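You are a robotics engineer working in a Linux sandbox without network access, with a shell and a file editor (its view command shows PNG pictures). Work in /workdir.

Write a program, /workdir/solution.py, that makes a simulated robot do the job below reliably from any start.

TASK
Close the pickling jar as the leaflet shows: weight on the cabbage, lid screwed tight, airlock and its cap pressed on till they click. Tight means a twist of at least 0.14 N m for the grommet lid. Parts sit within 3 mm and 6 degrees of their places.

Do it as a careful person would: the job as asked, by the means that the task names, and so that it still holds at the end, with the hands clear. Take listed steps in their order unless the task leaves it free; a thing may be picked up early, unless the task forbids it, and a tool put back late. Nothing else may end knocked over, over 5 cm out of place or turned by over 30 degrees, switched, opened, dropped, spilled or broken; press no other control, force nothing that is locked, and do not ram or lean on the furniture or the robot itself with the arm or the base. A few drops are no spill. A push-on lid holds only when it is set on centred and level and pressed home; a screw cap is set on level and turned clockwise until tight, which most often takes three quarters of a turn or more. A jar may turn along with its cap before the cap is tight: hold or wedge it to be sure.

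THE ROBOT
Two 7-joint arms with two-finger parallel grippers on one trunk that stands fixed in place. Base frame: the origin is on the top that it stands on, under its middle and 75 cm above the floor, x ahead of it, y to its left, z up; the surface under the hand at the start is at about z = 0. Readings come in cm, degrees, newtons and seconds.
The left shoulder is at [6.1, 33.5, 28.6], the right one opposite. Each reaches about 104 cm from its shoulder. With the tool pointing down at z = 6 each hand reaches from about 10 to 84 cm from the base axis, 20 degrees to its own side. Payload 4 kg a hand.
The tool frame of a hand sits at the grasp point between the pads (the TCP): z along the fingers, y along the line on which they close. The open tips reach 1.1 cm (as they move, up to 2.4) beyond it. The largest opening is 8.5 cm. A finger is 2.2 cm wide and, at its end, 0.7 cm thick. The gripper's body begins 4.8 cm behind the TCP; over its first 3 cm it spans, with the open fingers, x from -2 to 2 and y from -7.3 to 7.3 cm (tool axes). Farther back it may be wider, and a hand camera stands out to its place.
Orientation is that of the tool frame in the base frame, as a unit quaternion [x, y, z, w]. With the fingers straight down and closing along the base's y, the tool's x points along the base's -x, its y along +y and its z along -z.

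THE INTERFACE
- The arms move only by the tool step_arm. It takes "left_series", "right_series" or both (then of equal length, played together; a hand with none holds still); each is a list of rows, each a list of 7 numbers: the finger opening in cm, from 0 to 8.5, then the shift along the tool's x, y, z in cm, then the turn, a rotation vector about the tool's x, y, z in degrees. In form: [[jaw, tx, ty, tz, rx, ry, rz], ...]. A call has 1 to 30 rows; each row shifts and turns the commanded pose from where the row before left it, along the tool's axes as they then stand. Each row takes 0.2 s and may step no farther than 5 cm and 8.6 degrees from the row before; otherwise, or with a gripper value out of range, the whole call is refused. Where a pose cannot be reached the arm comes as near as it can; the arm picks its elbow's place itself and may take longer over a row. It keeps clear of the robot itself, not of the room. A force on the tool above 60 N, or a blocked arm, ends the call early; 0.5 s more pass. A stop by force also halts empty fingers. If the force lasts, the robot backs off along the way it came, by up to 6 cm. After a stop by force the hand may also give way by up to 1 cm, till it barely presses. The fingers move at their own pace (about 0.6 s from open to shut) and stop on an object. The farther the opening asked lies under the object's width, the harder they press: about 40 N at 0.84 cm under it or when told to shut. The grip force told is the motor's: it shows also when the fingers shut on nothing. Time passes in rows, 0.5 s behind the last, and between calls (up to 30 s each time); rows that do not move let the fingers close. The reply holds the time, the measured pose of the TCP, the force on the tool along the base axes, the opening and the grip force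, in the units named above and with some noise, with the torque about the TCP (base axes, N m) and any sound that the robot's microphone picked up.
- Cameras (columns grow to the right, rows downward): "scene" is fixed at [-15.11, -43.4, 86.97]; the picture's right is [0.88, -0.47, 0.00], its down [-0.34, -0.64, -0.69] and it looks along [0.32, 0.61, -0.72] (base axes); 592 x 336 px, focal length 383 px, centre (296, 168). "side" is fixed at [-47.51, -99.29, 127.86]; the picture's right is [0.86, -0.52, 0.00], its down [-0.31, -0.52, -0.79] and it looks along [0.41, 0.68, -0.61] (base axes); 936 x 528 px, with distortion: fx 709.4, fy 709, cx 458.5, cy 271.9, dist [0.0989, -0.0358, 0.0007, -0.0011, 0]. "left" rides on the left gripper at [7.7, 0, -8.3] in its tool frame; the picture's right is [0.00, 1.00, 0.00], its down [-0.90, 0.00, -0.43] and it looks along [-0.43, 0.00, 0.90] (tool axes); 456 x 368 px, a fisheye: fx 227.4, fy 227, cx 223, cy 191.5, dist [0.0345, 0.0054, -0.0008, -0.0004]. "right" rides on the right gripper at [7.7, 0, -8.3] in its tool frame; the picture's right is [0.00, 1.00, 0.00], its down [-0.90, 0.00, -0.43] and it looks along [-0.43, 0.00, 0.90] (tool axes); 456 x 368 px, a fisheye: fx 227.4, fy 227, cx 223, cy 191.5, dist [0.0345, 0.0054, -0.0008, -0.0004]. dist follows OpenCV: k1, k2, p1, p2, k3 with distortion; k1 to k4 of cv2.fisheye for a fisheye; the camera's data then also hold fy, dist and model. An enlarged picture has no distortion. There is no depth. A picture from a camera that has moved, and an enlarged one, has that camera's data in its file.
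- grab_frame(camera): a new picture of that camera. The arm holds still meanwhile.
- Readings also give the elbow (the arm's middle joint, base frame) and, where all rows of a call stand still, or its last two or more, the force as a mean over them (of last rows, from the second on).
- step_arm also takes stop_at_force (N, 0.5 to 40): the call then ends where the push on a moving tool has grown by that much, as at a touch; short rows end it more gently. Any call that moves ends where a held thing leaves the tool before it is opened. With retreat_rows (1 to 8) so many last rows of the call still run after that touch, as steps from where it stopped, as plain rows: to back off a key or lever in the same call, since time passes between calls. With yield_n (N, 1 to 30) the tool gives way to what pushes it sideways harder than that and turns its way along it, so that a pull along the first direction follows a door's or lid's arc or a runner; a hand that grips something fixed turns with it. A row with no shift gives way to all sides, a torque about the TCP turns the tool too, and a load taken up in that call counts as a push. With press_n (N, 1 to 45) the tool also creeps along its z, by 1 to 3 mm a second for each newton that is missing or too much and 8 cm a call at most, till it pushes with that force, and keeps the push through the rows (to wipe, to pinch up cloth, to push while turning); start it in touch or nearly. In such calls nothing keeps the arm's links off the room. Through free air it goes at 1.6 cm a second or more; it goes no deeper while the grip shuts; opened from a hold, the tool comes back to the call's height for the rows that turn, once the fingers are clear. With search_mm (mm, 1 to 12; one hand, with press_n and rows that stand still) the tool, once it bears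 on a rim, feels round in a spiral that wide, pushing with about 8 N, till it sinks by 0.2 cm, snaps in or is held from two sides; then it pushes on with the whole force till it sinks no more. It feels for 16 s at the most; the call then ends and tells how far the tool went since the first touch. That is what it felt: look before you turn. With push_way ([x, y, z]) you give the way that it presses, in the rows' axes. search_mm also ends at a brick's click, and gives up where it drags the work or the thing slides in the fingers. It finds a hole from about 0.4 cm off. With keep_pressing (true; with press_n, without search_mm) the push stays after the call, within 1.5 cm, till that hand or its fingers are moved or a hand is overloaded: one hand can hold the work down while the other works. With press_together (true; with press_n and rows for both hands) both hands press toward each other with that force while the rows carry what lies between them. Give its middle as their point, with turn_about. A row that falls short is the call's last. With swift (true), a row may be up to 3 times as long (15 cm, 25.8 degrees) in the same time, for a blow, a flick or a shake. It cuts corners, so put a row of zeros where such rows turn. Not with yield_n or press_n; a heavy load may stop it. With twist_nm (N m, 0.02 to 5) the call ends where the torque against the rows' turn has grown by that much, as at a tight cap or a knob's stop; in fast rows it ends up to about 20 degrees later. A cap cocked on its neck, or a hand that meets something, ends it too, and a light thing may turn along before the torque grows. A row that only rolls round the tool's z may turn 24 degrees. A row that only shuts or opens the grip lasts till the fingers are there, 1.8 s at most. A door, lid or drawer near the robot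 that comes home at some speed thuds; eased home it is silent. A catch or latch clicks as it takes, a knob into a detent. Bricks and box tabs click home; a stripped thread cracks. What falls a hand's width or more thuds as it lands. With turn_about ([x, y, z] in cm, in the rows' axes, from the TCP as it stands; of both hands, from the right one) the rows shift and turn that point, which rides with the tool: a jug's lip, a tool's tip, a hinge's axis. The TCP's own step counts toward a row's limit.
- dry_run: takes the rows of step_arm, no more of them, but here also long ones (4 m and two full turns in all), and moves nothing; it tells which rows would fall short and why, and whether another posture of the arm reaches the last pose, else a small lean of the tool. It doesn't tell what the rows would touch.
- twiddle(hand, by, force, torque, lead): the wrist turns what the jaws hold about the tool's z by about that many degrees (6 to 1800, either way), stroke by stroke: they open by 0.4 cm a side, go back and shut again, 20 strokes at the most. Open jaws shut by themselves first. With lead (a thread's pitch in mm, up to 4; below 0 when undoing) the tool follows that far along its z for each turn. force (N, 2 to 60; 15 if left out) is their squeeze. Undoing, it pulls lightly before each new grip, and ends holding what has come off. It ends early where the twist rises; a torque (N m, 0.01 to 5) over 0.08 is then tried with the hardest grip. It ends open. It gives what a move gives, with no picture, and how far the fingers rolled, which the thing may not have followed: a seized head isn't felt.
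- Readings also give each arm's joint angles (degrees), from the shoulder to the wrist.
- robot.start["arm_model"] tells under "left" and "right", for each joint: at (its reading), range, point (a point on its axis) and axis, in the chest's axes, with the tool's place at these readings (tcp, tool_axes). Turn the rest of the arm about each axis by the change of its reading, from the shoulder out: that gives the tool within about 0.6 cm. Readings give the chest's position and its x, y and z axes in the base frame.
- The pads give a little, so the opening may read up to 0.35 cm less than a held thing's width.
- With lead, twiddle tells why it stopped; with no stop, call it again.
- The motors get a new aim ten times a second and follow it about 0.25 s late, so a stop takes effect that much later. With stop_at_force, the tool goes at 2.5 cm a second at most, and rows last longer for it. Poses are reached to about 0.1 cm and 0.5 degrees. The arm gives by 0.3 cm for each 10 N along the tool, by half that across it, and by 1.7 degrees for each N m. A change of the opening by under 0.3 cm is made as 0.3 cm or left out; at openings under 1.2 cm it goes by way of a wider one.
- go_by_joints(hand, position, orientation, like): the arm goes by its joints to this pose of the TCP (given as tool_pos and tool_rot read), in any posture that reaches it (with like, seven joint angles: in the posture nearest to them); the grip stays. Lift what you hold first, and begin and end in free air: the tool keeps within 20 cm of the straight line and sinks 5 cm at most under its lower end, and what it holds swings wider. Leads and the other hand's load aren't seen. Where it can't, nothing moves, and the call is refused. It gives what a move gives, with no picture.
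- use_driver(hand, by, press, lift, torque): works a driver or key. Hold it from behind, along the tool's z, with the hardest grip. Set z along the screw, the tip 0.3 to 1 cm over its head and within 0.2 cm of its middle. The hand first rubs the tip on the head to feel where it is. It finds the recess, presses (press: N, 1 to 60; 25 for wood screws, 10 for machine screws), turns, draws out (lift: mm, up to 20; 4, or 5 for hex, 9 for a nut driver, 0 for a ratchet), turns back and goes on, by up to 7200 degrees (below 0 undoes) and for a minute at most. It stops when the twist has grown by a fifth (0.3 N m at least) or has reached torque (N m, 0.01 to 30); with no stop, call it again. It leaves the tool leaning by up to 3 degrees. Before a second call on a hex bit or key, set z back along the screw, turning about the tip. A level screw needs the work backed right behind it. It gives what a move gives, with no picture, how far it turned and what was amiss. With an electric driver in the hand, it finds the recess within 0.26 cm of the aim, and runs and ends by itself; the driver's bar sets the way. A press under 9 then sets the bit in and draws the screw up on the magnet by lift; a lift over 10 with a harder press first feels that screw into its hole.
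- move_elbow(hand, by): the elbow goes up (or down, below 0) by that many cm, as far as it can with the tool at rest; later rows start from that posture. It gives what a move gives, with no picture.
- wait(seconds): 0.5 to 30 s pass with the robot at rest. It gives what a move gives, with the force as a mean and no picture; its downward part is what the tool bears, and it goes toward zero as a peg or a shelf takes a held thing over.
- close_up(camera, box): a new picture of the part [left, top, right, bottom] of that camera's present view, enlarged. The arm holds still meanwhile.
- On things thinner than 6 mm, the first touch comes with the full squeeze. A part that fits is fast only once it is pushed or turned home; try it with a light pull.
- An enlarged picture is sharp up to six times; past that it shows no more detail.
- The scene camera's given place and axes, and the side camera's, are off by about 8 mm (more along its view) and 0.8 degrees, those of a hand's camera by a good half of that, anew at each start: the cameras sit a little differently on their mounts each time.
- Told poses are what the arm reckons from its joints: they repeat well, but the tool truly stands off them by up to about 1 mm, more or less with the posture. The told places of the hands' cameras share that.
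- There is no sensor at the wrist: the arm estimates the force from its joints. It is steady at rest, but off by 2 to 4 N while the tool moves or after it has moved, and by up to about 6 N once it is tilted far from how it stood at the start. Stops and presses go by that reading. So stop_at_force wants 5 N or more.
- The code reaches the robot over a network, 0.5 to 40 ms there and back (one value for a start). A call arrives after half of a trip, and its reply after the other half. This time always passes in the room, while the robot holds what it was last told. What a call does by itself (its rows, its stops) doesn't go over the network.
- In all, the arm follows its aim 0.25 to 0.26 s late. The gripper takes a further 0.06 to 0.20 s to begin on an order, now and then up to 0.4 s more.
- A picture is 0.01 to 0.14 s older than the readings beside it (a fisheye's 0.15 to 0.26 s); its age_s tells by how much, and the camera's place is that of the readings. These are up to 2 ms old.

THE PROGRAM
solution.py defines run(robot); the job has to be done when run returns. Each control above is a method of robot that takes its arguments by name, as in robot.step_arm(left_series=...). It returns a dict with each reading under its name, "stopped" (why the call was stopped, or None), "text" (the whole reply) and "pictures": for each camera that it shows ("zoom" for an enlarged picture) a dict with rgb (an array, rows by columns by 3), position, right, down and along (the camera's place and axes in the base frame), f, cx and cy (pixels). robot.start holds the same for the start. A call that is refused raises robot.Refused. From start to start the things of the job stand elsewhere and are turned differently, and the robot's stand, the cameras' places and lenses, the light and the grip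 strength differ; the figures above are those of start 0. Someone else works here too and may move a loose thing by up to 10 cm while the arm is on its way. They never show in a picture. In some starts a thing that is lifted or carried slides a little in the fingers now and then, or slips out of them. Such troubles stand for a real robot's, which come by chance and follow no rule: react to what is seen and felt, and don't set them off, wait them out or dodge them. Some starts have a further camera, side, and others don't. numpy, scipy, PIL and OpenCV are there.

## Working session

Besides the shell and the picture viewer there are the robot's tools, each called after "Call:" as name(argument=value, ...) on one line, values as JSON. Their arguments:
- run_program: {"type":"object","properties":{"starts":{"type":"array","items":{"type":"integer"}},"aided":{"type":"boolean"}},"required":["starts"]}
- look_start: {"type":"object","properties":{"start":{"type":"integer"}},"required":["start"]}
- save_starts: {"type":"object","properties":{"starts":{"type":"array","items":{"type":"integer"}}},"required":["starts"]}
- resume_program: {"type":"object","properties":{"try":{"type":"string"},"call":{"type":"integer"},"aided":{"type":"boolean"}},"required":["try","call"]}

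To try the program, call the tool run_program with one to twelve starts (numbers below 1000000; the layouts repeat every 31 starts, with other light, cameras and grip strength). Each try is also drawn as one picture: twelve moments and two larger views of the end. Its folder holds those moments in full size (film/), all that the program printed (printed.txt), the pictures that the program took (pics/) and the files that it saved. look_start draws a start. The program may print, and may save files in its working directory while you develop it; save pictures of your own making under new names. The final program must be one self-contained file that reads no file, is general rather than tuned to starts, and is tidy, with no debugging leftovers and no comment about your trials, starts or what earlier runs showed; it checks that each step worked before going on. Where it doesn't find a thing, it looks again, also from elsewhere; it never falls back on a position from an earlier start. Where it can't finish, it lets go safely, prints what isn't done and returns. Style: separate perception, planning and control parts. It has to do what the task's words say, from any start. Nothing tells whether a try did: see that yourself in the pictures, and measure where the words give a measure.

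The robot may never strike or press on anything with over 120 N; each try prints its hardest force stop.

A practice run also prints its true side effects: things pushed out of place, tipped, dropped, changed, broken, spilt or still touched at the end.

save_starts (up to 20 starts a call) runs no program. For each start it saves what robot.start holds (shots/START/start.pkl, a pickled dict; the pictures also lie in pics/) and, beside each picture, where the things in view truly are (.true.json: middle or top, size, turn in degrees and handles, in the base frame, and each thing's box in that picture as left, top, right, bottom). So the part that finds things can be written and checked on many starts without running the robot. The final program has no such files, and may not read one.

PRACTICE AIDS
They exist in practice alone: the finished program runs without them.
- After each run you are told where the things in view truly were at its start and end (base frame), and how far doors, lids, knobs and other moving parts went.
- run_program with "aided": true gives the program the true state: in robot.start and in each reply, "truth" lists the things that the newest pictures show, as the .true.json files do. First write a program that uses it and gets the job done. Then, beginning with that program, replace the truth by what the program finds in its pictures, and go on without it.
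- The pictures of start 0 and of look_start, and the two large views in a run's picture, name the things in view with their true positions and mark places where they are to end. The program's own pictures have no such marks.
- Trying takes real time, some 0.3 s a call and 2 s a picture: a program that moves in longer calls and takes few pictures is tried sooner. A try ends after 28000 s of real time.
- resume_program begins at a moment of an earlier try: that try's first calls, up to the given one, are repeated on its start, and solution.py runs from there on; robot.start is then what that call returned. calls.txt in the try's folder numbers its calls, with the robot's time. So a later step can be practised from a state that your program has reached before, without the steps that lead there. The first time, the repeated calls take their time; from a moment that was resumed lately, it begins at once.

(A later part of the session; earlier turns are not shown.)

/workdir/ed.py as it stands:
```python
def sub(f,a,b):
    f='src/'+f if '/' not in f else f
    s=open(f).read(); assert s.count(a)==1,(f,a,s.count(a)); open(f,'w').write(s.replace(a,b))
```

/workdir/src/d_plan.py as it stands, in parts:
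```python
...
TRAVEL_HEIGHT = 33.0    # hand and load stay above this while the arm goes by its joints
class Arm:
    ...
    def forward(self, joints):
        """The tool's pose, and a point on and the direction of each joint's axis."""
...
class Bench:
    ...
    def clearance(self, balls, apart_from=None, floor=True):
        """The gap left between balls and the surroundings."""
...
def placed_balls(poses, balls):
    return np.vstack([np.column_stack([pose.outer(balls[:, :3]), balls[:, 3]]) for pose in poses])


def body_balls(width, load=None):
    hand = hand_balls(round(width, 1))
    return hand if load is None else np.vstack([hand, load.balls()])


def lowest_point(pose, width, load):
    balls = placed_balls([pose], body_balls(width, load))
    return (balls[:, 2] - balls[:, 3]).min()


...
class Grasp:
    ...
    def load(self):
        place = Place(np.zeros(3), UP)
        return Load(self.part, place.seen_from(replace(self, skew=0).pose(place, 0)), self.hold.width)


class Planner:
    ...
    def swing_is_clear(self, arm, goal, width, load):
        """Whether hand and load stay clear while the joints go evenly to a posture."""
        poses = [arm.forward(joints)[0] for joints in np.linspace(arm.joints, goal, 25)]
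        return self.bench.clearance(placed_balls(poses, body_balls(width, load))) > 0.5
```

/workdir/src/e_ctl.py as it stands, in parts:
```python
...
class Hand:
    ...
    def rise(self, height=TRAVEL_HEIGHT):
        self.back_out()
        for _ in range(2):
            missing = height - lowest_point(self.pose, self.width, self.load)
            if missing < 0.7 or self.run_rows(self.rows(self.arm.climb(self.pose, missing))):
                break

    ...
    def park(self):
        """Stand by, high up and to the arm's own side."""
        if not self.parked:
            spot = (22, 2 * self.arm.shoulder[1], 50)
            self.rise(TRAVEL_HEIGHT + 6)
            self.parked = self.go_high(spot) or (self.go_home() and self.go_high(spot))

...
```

```bash
cd /workdir; head -20 runs/041_start79/log.txt | cut -c1-300; cat runs/041_start79/calls.txt | cut -c1-300; cat src/dev_log.py src/dev_drop.py src/dev_res.py
```

```text
   0.0    0 #0 STEP prepare
   1.4    2 #2   REFUSED go_by_joints it found no way there; nothing moved
   1.4    2 #2 STEP leave
   1.4    2 #2 CRASH Traceback (most recent call last):
  File "solution.py", line 1429, in swing
    return self.call(self.robot.go_by_joints, hand=self.side, position=pose.origin.tolist(),
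           ~~~~~~~~~^^^^^^^^^^^^^^^^^^^^^^^^^^^^^^^^^^^^^^^^^^^^^^^^^^^^^^^^^^^^^^^^^^^^^^^^
                     orientation=Rotation.from_matrix(pose.axes).as_quat().tolist(), like=joints.tolist())
                     ^^^^^^^^^^^^^^^^^^^^^^^^^^^^^^^^^^^^^^^^^^^^^^^^^^^^^^^^^^^^^^^^^^^^^^^^^^^^^^^^^^^^^
  File "solution.py", line 1310, in call
    self.reply, self.settled = control(**arguments), False
                               ~~~~~~~^^^^^^^^^^^^^
  File "solution.py", line 2021, in call
    try: a=getattr(s.r,n)(**k)
           ~~~~~~~~~~~~~~^^^^^
    return self._answer()
           ~~~~~~~~~~~~^^
1 1.4 s step_arm

# ---- dev logging (never in the final file)
import time as _t, pickle as _pk
np.set_printoptions(precision=2,suppress=True,linewidth=200)
_N={JAR:'pickling jar',WEIGHT:'pickle weight',LID:'grommet lid',CUP:'airlock cup',BELL:'float bell',CAP:'vent cap'}
_F=open('log.txt','w');_T={};_S={'n':0,'clock':0,'t0':_t.time()}
def _log(*a): print('%6.1f %4.0f #%d'%(_S['clock'],_t.time()-_S['t0'],_S['n']),*a,file=_F,flush=True)
class _R:
    def __init__(s,r): s.r=r;s.start=r.start;s.Refused=r.Refused;_T.update({t['name']:t for t in r.start.get('truth',[])})
    def __getattr__(s,n):
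        def call(**k):
            _S['n']+=1
            try: a=getattr(s.r,n)(**k)
            except s.Refused as e: _log('  REFUSED',n,str(e)[:200]);raise
            _S['clock']=a.get('clock',_S['clock'])
            for t in a.get('truth',[]) or []:
                o=_T.get(t['name'])
                if o and t['name'] in _N.values() and n in('close_up','grab_frame') and norm(np.subtract(o['centre'],t['centre']))>1 and max(o['centre'][2],t['centre'][2])<9: _log('  TRUTH MOVED',t['name'],o['centre'],t['centre'])
                _T[t['name']]=t
            ex=[l[:90] for l in a['text'].splitlines() if l.startswith(('heard','stopped','the '))]
            if n=='step_arm' and (ex or len(k)>1):
                h='left' if 'left_series' in k else 'right'
                _log('    step',len(k[h+'_series']),{x:y for x,y in k.items() if 'series' not in x and x!='push_way'},a[h+'_tool_pos'],'F',a[h+'_wrist_force'],'T',a[h+'_torque'][2],'w',a[h+'_gripper_width'],ex or '')
            elif ex or (n=='dry_run' and any('short' in x and a[x] for x in a)): _log('    ',n,ex or a['text'][:300])
            return a
        return call
_K=[]
def _fitlog(tag,eye,part,f):
    t=_T.get(_N[part]);e=''
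    if t: e='err %s true tilt %s'%(part.middle(f.place)-t['centre'],t.get('tilt'))+(' offjar %s'%(np.subtract(t['centre'],_T[_N[JAR]]['centre'])[:2]) if t['centre'][2]>10 else '')
    _log('   fit',tag,part.name,'q%.2f s%.2f'%(f.quality,f.score),f.place.foot,'t%.1f'%f.place.tilt,e,eye.hand.side[0],eye.hand.arm.joints.round().astype(int).tolist())
    if f.view is not None:
        ed=visible_edges(part,f.place,f.view.camera.origin,eye.fitter(f.view,part).covered);im=f.view.rgb[...,::-1].astype(np.uint8).copy()
        for p,tt in zip(f.view.project(ed.points),ed.tints): cv2.circle(im,(int(p[0]*16),int(p[1]*16)),16,(255,0,0) if tt=='shade' else (0,255,0),-1,cv2.LINE_AA,4)
        h=eye.hand;v=f.view
        _K.append(dict(n=_S['n'],tag=tag,part=part.name,rgb=cv2.imencode('.png',v.rgb.astype(np.uint8))[1],told=(v.told.origin,v.told.axes),focal=v.focal,centre=v.centre,error=v.mount.error.copy(),known=v.mount.known,pose=(h.pose.origin,h.pose.axes),width=h.width,side=h.side,joints=h.arm.joints,
          load=h.load and (h.load.part.name,h.load.place.foot,h.load.place.axis,h.load.width),places={p.name:(q.foot,q.axis) for p,q in eye.bench.places.items()},board=(eye.bench.board.origin,eye.bench.board.axes),fit=(f.place.foot,f.place.axis,f.quality),truth=t,all={k:(x['centre'],x.get('tilt')) for k,x in _T.items() if k in _N.values()},seated=[p.name for p in _S['job'].seated]))
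        cv2.imwrite('fit%03d_%s_%s.jpg'%(_S['n'],tag,part.name.split()[-1]),im)
def _wrap(c,n,after=None,before=None):
    f=getattr(c,n)
    def g(s,*a,**k):
        if before: before(s,*a,**k)
        t=_t.time();r=f(s,*a,**k)
        if after: after(s,r,_t.time()-t,*a,**k)
        return r
    setattr(c,n,g)
_wrap(Eye,'measure',lambda s,r,t,part,*a,**k:_fitlog('see',s,part,r))
_wrap(Eye,'held',lambda s,r,t:_fitlog('held',s,s.hand.load.part,r))
_wrap(Mount,'calibrate',lambda s,r,t,*a:_log('  calib',s.error,r))
_wrap(Planner,'pickups',lambda s,r,t,arms,p,h,k,on,*a:_log(' pickups',p.name,getattr(on,'__name__','turn over'),'%.0fs'%t,[(ro.arm.side,g.hold.width,g.tilt,g.skew,round(float(ro.cost),1)) for g,ro in r]))
_wrap(Planner,'from_above',lambda s,r,t,*a,**k:_log(' from_above','%.0fs'%t,[(ro.arm.side,g.tilt,g.sweep,round(float(ro.cost),1)) for g,ro in r]))
_wrap(Planner,'viewpoint',lambda s,r,t,arm,p,*a,**k:_log('  viewpoint',p.name,'%.1fs'%t,r and round(r.cost,1)) if r is None or t>3 else 0)
_wrap(Planner,'rakes',lambda s,r,t,*a:_log(' rakes','%.0fs'%t,[(ro.arm.side,w,ro.poses[1].origin,ro.poses[2].origin,round(float(ro.cost),1)) for w,ro in r]))
_wrap(Job,'centre',before=lambda s,p:_log('RECENTRE',s.off_centre(p)))
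_wrap(Job,'press_home',before=lambda s,p:_log('PRESS_HOME'))
_wrap(Job,'check',lambda s,r,t,h,p:_log('  checked',p.name,s.off_centre(p)))
_wrap(Hand,'enter',lambda s,r,t,ro:0 if r else _log('  enter failed',ro.poses[0].origin))
_wrap(Hand,'grip',lambda s,r,t,l:_log('  grip',s.side,l.part.name,s.width,s.pose.origin))
_wrap(Job,'stroke',lambda s,r,t,*a:_log('  stroke twist %.2f lid z %.2f'%(r,s.bench.places[LID].foot[2])))
_wrap(Job,'let_go',before=lambda s,h,*a,**k:_log('  let go',h.load.part.name,'off %.2f'%s.standing_off(h),(h.load_place.foot-s.places[JAR].foot)[:2],'tilt %.1f'%h.load_place.tilt))
_wrap(Job,'attempt',before=lambda s,st,r:_log('STEP',getattr(st,'__name__',None) or st.args[0].name))
_wrap(Job,'do',before=lambda s:_S.update(job=s))
_wrap(Hand,'move',lambda s,r,t,*g,**k:_log('    move err',s.pose.origin-g[-1].origin) if s.load or norm(s.pose.origin-g[-1].origin)>.2 else 0)
_wrap(Hand,'swing',lambda s,r,t,*g:_log('    swing with load',r) if s.load else 0)
_init=Trouble.__init__
def _ti(s,*a): _log('TROUBLE',*a);_init(s,*a)
Trouble.__init__=_ti
_run=run
def run(robot):
    try: _run(_R(robot));_log('END')
    except Exception:
        import traceback;_log('CRASH',traceback.format_exc())
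    finally: _pk.dump(_K,open('fits.pkl','wb'))

# ---- dev: let go of each part once in mid-carry
_D=set();_rr=Hand.run_rows;_rng=np.random.default_rng()
def _drop(s,rows,**o):
    if s.load and not o and len(rows)>=9 and s.load.part not in _D and s.load.part not in _S['job'].seated and s.tries>=1:
        p=s.load.part;_D.add(p);k=int(_rng.integers(len(rows)//3,len(rows)));s.jaw=min(s.width+1.2,OPEN);s.load=None
        _rr(s,rows[:k]+[[s.jaw,*r[1:]] for r in rows[k:k+3]]);_log('DROPPED',p.name,s.pose.origin)
        raise Trouble('dropped '+p.name)
    return _rr(s,rows,**o)
Hand.run_rows=_drop

# ---- resume harness: rebuild a Job from a logged fit entry
def resumed(robot,start,runname,call):
    import pickle
    now=robot.start;ERR=pickle.load(open('/workdir/v/err.pkl','rb'))
    class R:
        Refused=robot.Refused
        def __getattr__(s,n): return getattr(robot,n)
    R.start={**pickle.load(open(f'/workdir/shots/{start}/start.pkl','rb')),**{k:v for k,v in now.items() if k!='pictures'}}
    J=Job(_R(R()));_S['job']=J;BY={p.name:p for p in PARTS}
    es=[e for e in pickle.load(open(f'/workdir/runs/{runname}/fits.pkl','rb')) if e['n']<=call];e=es[-1]
    J.bench.board=Pose(*e['board']);J.places.update({BY[n]:Place(*q) for n,q in e['places'].items()});J.seated.update(BY[n] for n in e['seated'])
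    for h in (J.right,J.left):
        h.jaw=round(h.width,1) if h.width<8.4 else OPEN;h.arm.joints=h.reading('joint angles');mine=[x for x in es if x['side']==h.side and x['known']]
        if mine: h.eye.mount.error=ERR.get((runname.replace('_start','s'),h.side),mine[-1]['error']);h.eye.mount.known=True
        h.parked=h.side!=e['side']
    if e['load']:
        h=J.right if e['side']=='right' else J.left;l=e['load'];h.load=Load(BY[l[0]],Place(l[1],l[2]),l[3]);h.jaw=max(l[3]-1,0)
    return J
```

Call:
save_starts(starts=[78,79,80,81,93,94])

```text
shots/78: start.pkl, pics/000_scene.true.json, pics/000_right.true.json, pics/000_left.true.json, pics/000_side.true.json
shots/79: start.pkl, pics/000_scene.true.json, pics/000_right.true.json, pics/000_left.true.json, pics/000_side.true.json
shots/80: start.pkl, pics/000_scene.true.json, pics/000_right.true.json, pics/000_left.true.json, pics/000_side.true.json
shots/81: start.pkl, pics/000_scene.true.json, pics/000_right.true.json, pics/000_left.true.json, pics/000_side.true.json
shots/93: start.pkl, pics/000_scene.true.json, pics/000_right.true.json, pics/000_left.true.json, pics/000_side.true.json
shots/94: start.pkl, pics/000_scene.true.json, pics/000_right.true.json, pics/000_left.true.json, pics/000_side.true.json
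```

```bash
cd /workdir; cat build.sh lg.sh sm.sh ed.py lib.py t20.py; ls runs/041_start79 runs/041_start79/*/ | head -40
```

```text
#!/bin/sh
cd /workdir; cat src/a_geo.py src/b_parts.py src/c_see.py src/d_plan.py src/e_ctl.py src/f_job.py > solution.py
for x in "$@"; do cat src/dev_$x.py >> solution.py; done
python3 -c "import ast;ast.parse(open('/workdir/solution.py').read())"
#!/bin/sh
# lg.sh RUN FROM TO : compact log
awk -v a=${2:-0} -v b=${3:-99999} '{n=substr($3,2)+0; if(n>=a && n<=b) print}' /workdir/runs/$1/log.txt | sed -e "s/stopped in row \([0-9]*\) ([a-z]* hand): the \([a-z]*\).*/stop \1 \2/" -e "s/'stop_at_force'/saf/" -e 's/  */ /g' | cut -c1-${4:-170}
#!/bin/sh
# sm.sh RUNPREFIX : troubles and notable lines of each run
for d in /workdir/runs/$1*; do echo "== $(basename $d) $(tail -1 $d/printed.txt | cut -c1-60)"; grep -h "TROUBLE\|DROPPED\|CRASH\|RECENTRE\|PRESS_HOME\|leant\|rakes\|turn over\|enter failed" $d/log.txt | grep -v "TROUBLE dropped" | sed -e 's/  */ /g' | cut -d' ' -f4- | cut -c1-${2:-110}; done
def sub(f,a,b):
    f='src/'+f if '/' not in f else f
    s=open(f).read(); assert s.count(a)==1,(f,a,s.count(a)); open(f,'w').write(s.replace(a,b))
import os
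os.environ['OMP_NUM_THREADS']=os.environ['OPENBLAS_NUM_THREADS']='1'
exec(compile(''.join(open('/workdir/src/'+f).read() for f in('a_geo.py','b_parts.py','c_see.py','d_plan.py')),'all','exec'))
from dview import load
from mont import mont
import time,sys,pickle,re
np.set_printoptions(precision=2,suppress=True,linewidth=170)
NAMES={JAR:'pickling jar',WEIGHT:'pickle weight',LID:'grommet lid',CUP:'airlock cup',BELL:'float bell',CAP:'vent cap'}
BYNAME={n:p for p,n in NAMES.items()}
nothing=lambda p:np.zeros(len(p),bool)
def draw(view,part,place,covered=nothing,size=456):
    e=visible_edges(part,place,view.camera.origin,covered);im=view.rgb[...,::-1].astype(np.uint8).copy()
    for p,t in zip(view.project(e.points),e.tints): cv2.circle(im,(int(p[0]*16),int(p[1]*16)),18,(255,0,0) if t=='shade' else (0,255,0),-1,cv2.LINE_AA,4)
    return im
import glob
BY={p.name:p for p in PARTS}
def fits(pat):
    for f in sorted(glob.glob(f'/workdir/runs/{pat}/fits.pkl')):
        for e in pickle.load(open(f,'rb')):
            e['run']=f.split('/')[-2].replace('_start','s');e['P']=BY[e['part']];e['Pose']=Pose(*e['pose']);yield e
def view_of(e,error=None):
    m=Mount();m.error=e['error'] if error is None else error;m.known=e['known'];o,A=e['told']
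    return View(dict(rgb=cv2.imdecode(e['rgb'],1),position=o,right=A[:,0],down=A[:,1],along=A[:,2],f=e['focal'][0],fy=e['focal'][1],cx=e['centre'][0]+.5,cy=e['centre'][1]+.5),m)
class FakeHand:
    def __init__(s,e):
        s.side=e['side'];s.pose=e['Pose'];s.width=e['width'];l=e['load'];s.load=l and Load(BY[l[0]],Place(l[1],l[2]),l[3])
def eye_of(e,error=None):
    E=Eye.__new__(Eye);E.hand=FakeHand(e);E.bench=Bench();E.bench.board=Pose(*e['board']);E.bench.places={BY[n]:Place(*q) for n,q in e['places'].items()}
    v=view_of(e,error);E.mount=v.mount;E.close_up=lambda *a:v;return E
from t2 import *
from t10 import layout
# tumbled parts: simulate the regrasps
part={'cap':CAP,'weight':WEIGHT,'cup':CUP}[sys.argv[1]];tilt=float(sys.argv[2])
for seed in range(int(sys.argv[3]),int(sys.argv[4])):
    b=layout(seed);r=np.random.default_rng(seed+99)
    for p in (WEIGHT,LID,CUP,BELL,CAP):
        if p is part: break
        b.places[p]=b.places[JAR].raised(p.seat)
    del b.places[part]
    while True:
        c=b.board.outer((r.uniform(-17,10),r.uniform(-22,22),0));c[2]=b.floor(c)
        pl=part.resting(c,turn(r.uniform(0,360)*UP)@turn(tilt*LEFT)@UP);S=part.skin(pl)
        if b.clearance(np.column_stack([S,np.zeros(len(S))]),None,False)>.3 and b.floor_distance(S).min()>-.05: break
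    b.places[part]=pl;arms=[(Arm(st,'right'),0),(Arm(st,'left'),1.5)];P=Planner(b);o='';t=time.time()
    for count in range(4):
        d=P.to_the_jar(arms,part)
        if d and not(count==0 and d[0][1].cost>8.5): o+=' JAR %s t%d c%.1f'%(d[0][1].arm.side[0],d[0][0].tilt,d[0][1].cost);break
        w=P.into_the_open(arms,part)
        if not w:
            if d: o+=' JAR c%.1f'%d[0][1].cost;break
            k=P.rakes(arms,part);o+=' RAKE %d'%len(k)
            if not k: o+=' FAIL';break
            q=b.places[part];b.places[part]=Place(q.foot+(k[0][1].poses[2].origin-k[0][1].poses[1].origin)*.8,q.axis);continue
        g,ro=w[0];del b.places[part];s=P.set_downs(ro.arm,g.load())[0];b.places[part]=g.load().place.carried_by(s.poses[1])
        o+=' open %s w%.1f l%.1f t%d c%.1f ->%.0f'%(ro.arm.side[0],g.hold.width,g.hold.lowest,g.tilt,ro.cost,b.places[part].tilt)
    else: o+=' FAIL'
    print(seed,b.board.origin[:2],c[:2].round(),o,'%.0fs'%(time.time()-t),flush=True)
runs/041_start79:
calls.txt
film
film.png
fits.pkl
log.txt
pics
printed.txt
solution.py

runs/041_start79/film/:
00_0s.png
01_0s.png
02_0s.png
03_0s.png
04_0s.png
05_0s.png
06_1s.png
07_1s.png
08_1s.png
09_1s.png
10_1s.png
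11_1s.png

runs/041_start79/pics/:
000_left.json
000_left.png
000_right.json
000_right.png
000_scene.json
000_scene.png
000_side.json
000_side.png
```

```bash
cd /workdir; python3 -c "
import pickle,glob
for n in [17,45,47,65,67,73,74,76,77,78,79,80,81,93,94,0,1,2,3,4,5]:
    s=pickle.load(open(f'shots/{n}/start.pkl','rb'));print(n,s['left_tool_pos'],s['left_joint angles'],s['right_tool_pos'],s['chest position'])
"; cat runs/041_start79/printed.txt | tail -5; grep -n "REFUSED" runs/*/log.txt | awk '{$1="";print}' | cut -c1-120 | sed 's/.*REFUSED/REFUSED/' | sort | uniq -c; grep -l "#2   REFUSED" runs/*/log.txt
```

```text
17 [53.86, -7.0, 30.53] [35.5, 48.8, -15.7, 33.0, 11.9, 99.0, 135.9] [43.61, -55.15, 32.93] [0.01, 0.01, 28.58]
45 [41.13, 35.55, 38.26] [116.6, -39.8, 69.7, 88.7, 38.2, 103.8, 138.3] [36.92, -7.11, 38.36] [-0.0, -0.0, 28.6]
47 [45.79, 3.51, 37.16] [35.7, 25.5, -1.2, 61.7, 0.5, 92.7, 143.4] [43.22, -43.98, 30.5] [0.0, 0.0, 28.58]
65 [38.38, 25.39, 36.08] [125.0, -31.8, 74.1, 95.3, 30.6, 93.9, 128.6] [43.15, -15.77, 32.32] [-0.0, -0.02, 28.58]
67 [45.3, -7.91, 35.63] [47.4, 37.3, 3.6, 44.4, -2.3, 98.2, 135.2] [37.96, -54.19, 34.81] [-0.02, 0.01, 28.57]
73 [36.98, -6.8, 37.39] [60.4, 27.0, 15.8, 59.3, -7.1, 94.5, 133.2] [41.92, -52.54, 30.83] [0.01, 0.01, 28.59]
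74 [38.7, 24.76, 33.78] [-45.3, 13.5, -72.3, 95.3, 13.0, 80.8, 151.3] [36.35, -9.65, 34.73] [-0.02, 0.01, 28.58]
76 [54.11, 44.18, 29.83] [17.3, 32.0, 53.9, 75.7, -25.5, 84.6, -145.5] [37.39, -4.11, 38.02] [-0.0, 0.0, 28.59]
77 [43.98, 51.89, 35.26] [-3.6, 16.2, 32.0, 80.9, -8.5, 85.3, -144.8] [37.63, 0.92, 27.23] [0.03, 0.01, 28.57]
78 [53.92, 6.78, 30.95] [15.9, 36.0, -26.6, 59.0, 15.2, 88.1, 141.6] [48.99, -38.06, 32.9] [-0.01, 0.01, 28.59]
79 [45.26, -8.16, 27.26] [44.1, 37.8, -4.5, 59.1, 2.8, 83.3, 132.0] [39.25, -48.92, 36.69] [-0.01, -0.02, 28.58]
80 [34.53, 30.35, 39.78] [111.3, -33.9, 59.6, 94.9, 29.5, 102.2, 130.2] [45.93, 2.27, 36.08] [0.02, -0.01, 28.58]
81 [45.89, -2.38, 40.21] [40.7, 32.7, -1.7, 44.1, 0.9, 103.2, 138.1] [38.25, -49.65, 38.92] [-0.01, 0.0, 28.58]
93 [43.98, 44.69, 29.61] [10.3, 14.3, 35.5, 94.4, -8.6, 74.1, -153.3] [37.61, -1.87, 37.63] [0.01, 0.01, 28.58]
94 [54.05, -5.69, 32.18] [34.7, 47.9, -15.5, 31.7, 11.6, 101.2, 137.1] [38.52, -49.5, 36.77] [0.0, 0.01, 28.58]
0 [42.13, 40.47, 35.66] [15.9, 7.8, 32.7, 89.9, -4.3, 83.4, -162.9] [37.58, 1.09, 32.72] [0.01, -0.02, 28.59]
1 [36.99, -7.21, 36.86] [60.6, 27.4, 16.0, 59.8, -7.5, 93.6, 132.9] [41.24, -47.22, 30.63] [-0.01, 0.01, 28.59]
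2 [47.55, 26.33, 30.19] [-23.6, 22.1, -46.9, 87.4, 16.4, 77.5, 155.1] [44.63, -11.14, 32.88] [-0.0, -0.0, 28.56]
3 [32.65, 18.65, 40.15] [28.4, -1.6, 0.4, 90.8, 0.0, 90.9, 152.0] [35.31, -12.94, 39.94] [-0.0, -0.01, 28.57]
4 [45.51, -6.91, 37.51] [44.0, 37.1, -3.1, 41.5, 1.9, 101.4, 133.9] [16.83, -66.25, 31.96] [-0.03, -0.01, 28.57]
5 [45.91, -2.83, 38.68] [44.9, 32.5, 7.4, 47.3, -4.0, 100.4, 140.6] [42.06, -51.65, 32.62] [0.01, -0.02, 28.59]
Not done: find the parts; put the weight on the cabbage; screw the lid on tight; press the airlock cup on; put the float bell in; press the vent cap on
     79 REFUSED go_by_joints it found no way there; nothing moved
runs/041_start79/log.txt
```

View /workdir/shots/79/pics/000_side.png

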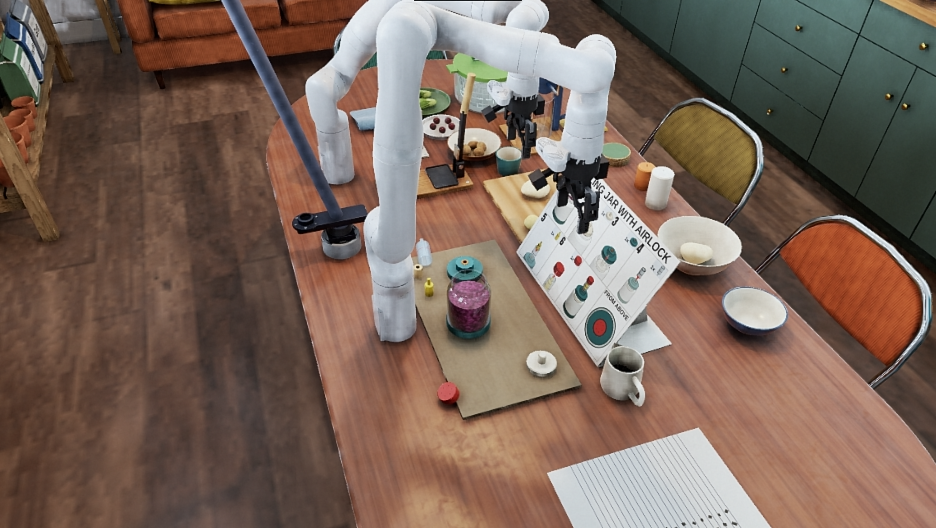

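```bash
cd /workdir; python3 - <<'E'
import ed
ed.sub('d_plan.py','''        poses = [arm.forward(joints)[0] for joints in np.linspace(arm.joints, goal, 25)]
        return self.bench.clearance(placed_balls(poses, body_balls(width, load))) > 0.5''','''        poses = [arm.forward(joints)[0] for joints in np.linspace(arm.joints, goal, 25)]
        if self.bench.board is None:
            return all(lowest_point(pose, width, load) > TRAVEL_HEIGHT + 4 for pose in poses)
        return self.bench.clearance(placed_balls(poses, body_balls(width, load))) > 0.5''')
ed.sub('e_ctl.py','self.rise(TRAVEL_HEIGHT + 6)','self.rise(TRAVEL_HEIGHT + 8)')
E
grep -H "no longer in the fingers\|has slid" runs/*/log.txt | sed -e 's/  */ /g' | cut -c1-120; ls -d runs/0[2-4]*_start* | wc -l; grep -h "DROPPED" runs/041*/log.txt
```

```text
runs/020_start8/log.txt: 435.3 627 #276 TROUBLE the float bell is no longer in the fingers
runs/023_start44/log.txt: 566.2 605 #301 TROUBLE the float bell is no longer in the fingers
runs/023_start45/log.txt: 477.1 533 #283 TROUBLE the float bell is no longer in the fingers
runs/023_start8/log.txt: 105.9 101 #69 TROUBLE the weight is no longer in the fingers
runs/035_start65/log.txt: 303.4 462 #186 TROUBLE the airlock cup is no longer in the fingers
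runs/035_start73/log.txt: 144.0 178 #77 TROUBLE the weight is no longer in the fingers
runs/035_start73/log.txt: 173.1 208 #96 TROUBLE the weight is no longer in the fingers
runs/035_start73/log.txt: 204.3 240 #115 TROUBLE the weight is no longer in the fingers
runs/035_start74/log.txt: 534.9 786 #300 TROUBLE the vent cap is no longer in the fingers
runs/035_start74/log.txt:1129.0 1700 #609 TROUBLE the vent cap is no longer in the fingers
runs/035_start76/log.txt: 398.1 565 #229 TROUBLE the airlock cup is no longer in the fingers
runs/035_start76/log.txt: 718.7 1015 #430 TROUBLE the float bell has slid in the fingers
runs/035_start76/log.txt: 748.2 1051 #448 TROUBLE the float bell is no longer in the fingers
runs/035_start77/log.txt: 377.6 562 #233 TROUBLE the float bell is no longer in the fingers
54
 236.0  220 #132 DROPPED weight [ 35.66 -14.02  19.15]
 369.5  402 #211 DROPPED lid [12.27 -7.89 20.79]
 556.8  659 #315 DROPPED airlock cup [25.54 17.12 16.04]
 123.0  130 #80 DROPPED weight [28.27  1.34 22.65]
 202.7  216 #139 DROPPED lid [17.03 -7.38 18.64]
 379.9  484 #242 DROPPED airlock cup [27.53 -6.4  26.15]
 561.1  714 #344 DROPPED float bell [21.4  -2.32 28.36]
 158.7  166 #85 DROPPED weight [ 22.78 -29.29  24.71]
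 245.9  267 #143 DROPPED lid [ 16.75 -42.91  24.4 ]
 116.1  124 #77 DROPPED weight [26.98 -7.3  22.73]
 342.1  374 #203 DROPPED lid [29.39 -2.84 22.77]
 192.2  201 #116 DROPPED lid [ 22.91 -36.66  22.65]
```

```bash
cd /workdir; ./sm.sh 041_start78; ./sm.sh 041_start80; grep -n "TRUTH MOVED" runs/041_start80/log.txt runs/041_start78/log.txt | cut -c1-170
```

```text
== 041_start78 Not done: press the airlock cup on; put the float bell in; p
#72 TROUBLE the fingers did not close on the weight
#82 TROUBLE the weight is not quite where it was seen
#132 DROPPED weight [ 35.66 -14.02 19.15]
#206 TROUBLE the lid did not come to sit in its place
#211 DROPPED lid [12.27 -7.89 20.79]
#315 DROPPED airlock cup [25.54 17.12 16.04]
#321 rakes 2s []
#326 TROUBLE the airlock cup is out of the fingers' reach
#327 rakes 1s []
#332 TROUBLE the airlock cup is out of the fingers' reach
#333 rakes 1s []
#338 TROUBLE the airlock cup is out of the fingers' reach
#339 rakes 1s []
#344 TROUBLE the airlock cup is out of the fingers' reach
#345 rakes 2s []
#350 TROUBLE the airlock cup is out of the fingers' reach
#351 rakes 1s []
#356 TROUBLE the airlock cup is out of the fingers' reach
#357 rakes 1s []
#362 TROUBLE the airlock cup is out of the fingers' reach
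#363 rakes 1s []
#368 TROUBLE the airlock cup is out of the fingers' reach
#369 rakes 2s []
#374 TROUBLE the airlock cup is out of the fingers' reach
#375 rakes 1s []
#380 TROUBLE the airlock cup is out of the fingers' reach
#381 rakes 2s []
#386 TROUBLE the airlock cup is out of the fingers' reach
== 041_start80 Not done: put the float bell in; press the vent cap on
#80 DROPPED weight [28.27 1.34 22.65]
#139 DROPPED lid [17.03 -7.38 18.64]
#242 DROPPED airlock cup [27.53 -6.4 26.15]
#295 enter failed [22.67 0.9 24.31]
#295 TROUBLE the arm cannot bring the airlock cup to the jar
#344 DROPPED float bell [21.4 -2.32 28.36]
#390 TROUBLE the fingers did not close on the float bell
#399 TROUBLE the float bell is not where it was
#454 rakes 2s []
#463 TROUBLE the float bell is not where it was
#518 rakes 2s []
#526 TROUBLE the float bell is not where it was
#579 rakes 2s []
#588 TROUBLE the float bell is not where it was
TROUBLE not to be seen: float bell
rakes 3s []
TROUBLE the float bell is out of the fingers' reach
enter failed [23. 0.39 30.4 ]
enter failed [20.22 1.41 30.4 ]
TROUBLE the arm cannot bring the float bell to the jar
TROUBLE the float bell does not sit in its place
rakes 4s []
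TROUBLE the float bell is out of the fingers' reach
rakes 4s []
TROUBLE the float bell is out of the fingers' reach
```

```bash
cd /workdir; ./lg.sh 041_start78 180 212 200 | grep -v "move err"; echo; ./lg.sh 041_start80 344 470 190 | grep -v "move err" | head -70
```

```text
 322.5 311 #182 fit see lid q1.00 s0.91 [24.92 6.32 1.1 ] t0.1 err [0.02 0.02 0. ] true tilt 0 r [66, 31, 0, 100, 0, 49, -145]
 327.2 315 #185 step 12 {saf: 6.0} [24.89, 6.31, 5.2] F [-2.5, -0.7, 0.0] T 0.26 w 6.55 
 328.5 317 #186 grip right lid 4.46 [25.01 6.34 5.3 ]
 331.1 323 #190 fit held lid q1.00 s0.83 [25.74 2.23 3.05] t0.5 err [-0.06 0.12 -0.05] true tilt 0 r [60, 32, -1, 113, 0, 34, -141]
 334.3 329 #194 fit see jar q0.94 s0.63 [ 22.08 -11.55 1.13] t0.4 err [-0.06 0.14 0.03] true tilt 0 r [56, 17, 1, 110, 0, 53, -135]
 337.6 335 #198 fit held lid q0.99 s0.80 [ 22.04 -11.63 15.89] t0.5 err [-0.06 0.09 -0.01] true tilt 1 offjar [0. 0.] r [54, 3, 1, 125, 0, 53, -133]
 339.4 339 #201 fit held lid q0.99 s0.80 [ 22.06 -11.7 16.44] t0.1 err [-0.04 0.1 -0.06] true tilt 0 offjar [ 0. -0.1] r [53, 2, 1, 124, 0, 54, -133]
 339.4 340 #202 fit see jar q0.86 s0.66 [ 22.03 -11.65 1.14] t0.1 err [-0.07 0.03 0.04] true tilt 0 r [53, 2, 1, 124, 0, 54, -133]
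 342.8 345 #204 step 16 {saf: 6.0} [22.05, -11.58, 18.98] F [-0.5, 1.7, -0.1] T 0.2 w 4.43 ['stop 8 force
 344.0 348 #205 step 11 {saf: 6.0} [22.05, -11.57, 18.98] F [0.5, 0.0, -0.1] T 0.2 w 4.43 ['stop 3 force
 360.9 386 #206 step 3 {'press_n': 10, 'search_mm': 3} [22.01, -11.52, 19.0] F [2.1, -7.6, 8.4] T 0.06 w 4.43 ['the right tool went since the first touch: [-0.04, 0.08, 0.02]']
 360.9 386 #206 TROUBLE the lid did not come to sit in its place
 363.8 392 #207 step 12 {'press_n': 3} [21.96, -11.49, 19.01] F [2.8, -3.2, 2.0] T 0.02 w 4.43 
 369.5 402 #211 step 12 {} [12.27, -7.89, 20.79] F [-0.4, -0.9, 0.6] T 0.11 w 5.65 ['heard: thud']
 369.5 402 #211 DROPPED lid [12.27 -7.89 20.79]
 369.5 402 #211 TROUBLE dropped lid

 561.1 714 #344 step 20 {} [21.4, -2.32, 28.36] F [-0.3, -1.3, 1.0] T -0.03 w 1.97 ['heard: thud, thud']
 561.1 714 #344 DROPPED float bell [21.4 -2.32 28.36]
 561.1 714 #344 TROUBLE dropped float bell
 569.8 722 #350 fit see float bell q0.97 s0.67 [ 18.95 -19.8 2.17] t90.3 err [-0.01 -0.18 0.05] true tilt 88 r [55, 16, -4, 67, 1, 97, 121]
 569.8 723 #350 pickups float bell deliveries 1s []
 569.8 738 #350 pickups float bell set_downs 15s [('left', 2.1, 115, -40, 14.3), ('left', 2.1, 115, -40, 14.6), ('left', 2.1, -115, -40, 14.7)]
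 612.9 772 #356 fit see lid q0.98 s0.87 [21.48 1.79 12.58] t0.2 err [-0.52 -0.31 -0.72] true tilt 0 offjar [0. 0.] l [57, 10, -4, 103, 1, 66, 137]
 621.6 780 #362 fit see lid q1.00 s0.83 [22.55 1.78 12.61] t0.0 err [ 0.55 -0.32 -0.69] true tilt 0 offjar [0. 0.] l [72, 17, -1, 68, 12, 112, 37]
 629.4 787 #367 fit see lid q0.99 s0.89 [22.5 2.72 12.59] t0.2 err [ 0.51 0.61 -0.71] true tilt 0 offjar [0. 0.] l [63, 7, -2, 108, 0, 66, -48]
 637.9 795 #373 fit see lid q0.95 s0.80 [21.64 2.95 12.65] t0.0 err [-0.36 0.85 -0.65] true tilt 0 offjar [0. 0.] l [70, 13, 0, 85, 9, 93, -143]
 645.5 802 #378 fit see lid q0.96 s0.83 [21.64 2.75 12.53] t0.1 err [-0.35 0.65 -0.77] true tilt 0 offjar [0. 0.] l [35, 15, -1, 102, -31, 82, -53]
 645.5 803 #378 calib [ 0.56 0.44 -0.46 -0.44 0.02 0.3 ] [0.02 0.04 0.02 0.02 0.02]
 655.9 812 #385 fit see float bell q1.00 s0.84 [ 18.86 -19.56 2.01] t86.9 err [-0.12 0.1 0.05] true tilt 88 l [99, 38, 3, 102, 35, 42, -108]
 661.6 816 #388 step 13 {saf: 6.0} [18.2, -19.11, 4.04] F [1.4, -1.4, -0.2] T 0.17 w 5.83 
 664.0 819 #390 TROUBLE the fingers did not close on the float bell
 667.8 822 #392 pickups float bell deliveries 1s []
 667.8 833 #392 pickups float bell set_downs 11s [('left', 2.1, 90, -40, 10.7), ('left', 2.1, 99, -40, 11.8), ('left', 2.1, -90, -40, 11.9)]
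 685.9 848 #398 fit see float bell q0.33 s0.29 [ 23.8 -22.41 2.16] t90.1 err [-0.5 1.76 0.05] true tilt 88 l [73, 41, -2, 86, 5, 52, -64]
 685.9 849 #399 TROUBLE the float bell is not where it was
 711.2 870 #406 fit see float bell q0.21 s0.16 [12.52 1.61 2.15] t90.0 err [-8.84 22.67 0.05] true tilt 88 r [56, 16, -2, 67, 1, 97, 121]
 716.4 875 #411 fit see float bell q0.45 s0.31 [21.76 1.38 18.13] t0.2 err [-2.14 22.97 18.63] true tilt 88 r [60, 16, -4, 80, 1, 84, 161]
 716.4 876 #412 fit see float bell q0.81 s0.57 [21.09 1.43 24.01] t3.2 err [-2.73 22.91 24.51] true tilt 88 r [60, 16, -4, 80, 1, 84, 161]
 730.0 886 #418 fit see float bell q0.37 s0.28 [21.23 1.32 18.14] t3.2 err [-2.54 22.86 18.63] true tilt 88 r [68, 0, -2, 99, 0, 82, -26]
 730.0 888 #419 fit see float bell q0.69 s0.46 [21.99 2.17 21.3 ] t17.4 err [-2.27 23.08 21.68] true tilt 88 r [68, 0, -2, 99, 0, 82, -26]
 740.4 897 #424 fit see float bell q0.08 s0.15 [16.48 0.43 1.1 ] t0.0 err [-7.42 22.03 1.6 ] true tilt 88 r [64, 28, 0, 49, 0, 103, 116]
 744.4 901 #428 fit see float bell q0.07 s0.09 [15.29 8.53 2.16] t90.3 err [-7.68 27.7 0.05] true tilt 88 r [40, -5, 4, 90, 0, 94, 144]
 744.4 903 #429 fit see float bell q0.28 s0.26 [13.81 -0.06 2.11] t89.2 err [-7.57 22.16 0.05] true tilt 88 r [40, -5, 4, 90, 0, 94, 144]
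 749.1 908 #433 fit see float bell q0.37 s0.32 [ 0.86 -31.59 1.03] t89.5 err [-25.53 -9.23 -1.05] true tilt 88 r [68, 24, -5, 55, 2, 101, 108]
 749.1 909 #434 fit see float bell q0.54 s0.45 [42.87 7.71 -0. ] t0.0 err [18.97 29.31 0.5 ] true tilt 88 r [68, 24, -5, 55, 2, 101, 108]
 755.0 915 #438 fit see float bell q0.00 s0.00 [20.8 10.4 1.1] t0.0 err [-3.1 32. 1.6] true tilt 88 r [16, -19, 1, 101, 0, 98, 166]
 755.0 916 #439 fit see float bell q0.00 s0.00 [24.4 13.2 1.1] t0.0 err [ 0.5 34.8 1.6] true tilt 88 r [16, -19, 1, 101, 0, 98, 166]
 760.0 921 #443 fit see float bell q0.41 s0.39 [13.59 4.45 2.15] t89.9 err [-10.3 23.45 0.05] true tilt 88 r [54, 37, -3, 32, 2, 110, 124]
 760.0 923 #444 fit see float bell q0.48 s0.42 [ 13.6 -11.14 2.15] t90.1 err [-10.32 13.06 0.05] true tilt 88 r [54, 37, -3, 32, 2, 110, 124]
 764.4 927 #448 fit see float bell q0.53 s0.50 [13.58 0.78 2.16] t90.1 err [-10.33 24.98 0.05] true tilt 88 r [37, 14, -4, 70, 1, 96, 139]
 764.4 928 #449 fit see float bell q0.45 s0.42 [13.57 14.72 2.15] t90.0 err [-10.34 33.72 0.05] true tilt 88 r [37, 14, -4, 70, 1, 96, 139]
 768.8 934 #453 fit see float bell q0.23 s0.14 [37.85 -8.85 2.16] t90.2 err [11.38 13.13 0.05] true tilt 88 r [75, 21, -4, 59, 2, 100, 102]
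 768.8 935 #454 fit see float bell q0.94 s0.92 [41.92 8.84 2.09] t88.7 err [17.87 27.85 0.05] true tilt 88 r [75, 21, -4, 59, 2, 100, 102]
 768.8 936 #454 pickups float bell deliveries 1s []
 768.8 944 #454 pickups float bell set_downs 8s []
 768.8 946 #454 rakes 2s []
 785.5 960 #459 fit see float bell q0.48 s0.34 [45.45 7.18 0.46] t65.7 err [19.27 29.41 -0.57] true tilt 88 r [55, 21, -3, 78, 1, 81, 122]
 785.5 962 #461 fit see float bell q0.33 s0.27 [13.5 -4.62 2.15] t90.1 err [-10.43 19.58 0.05] true tilt 88 r [55, 21, -3, 78, 1, 81, 122]
 785.5 963 #462 fit see float bell q0.41 s0.25 [14.09 2.53 1.1 ] t0.0 err [-9.81 24.13 1.6 ] true tilt 88 r [55, 21, -3, 78, 1, 81, 122]
 785.5 964 #463 fit see float bell q0.14 s0.13 [25.37 -5.49 1.1 ] t0.0 err [ 1.47 16.11 1.6 ] true tilt 88 r [55, 21, -3, 78, 1, 81, 122]
 785.5 964 #463 TROUBLE the float bell is not where it was
 791.1 969 #469 fit see float bell q0.20 s0.15 [12.62 2.67 2.14] t89.9 err [-8.83 23.4 0.05] true tilt 88 r [55, 16, -4, 68, 1, 97, 121]
```

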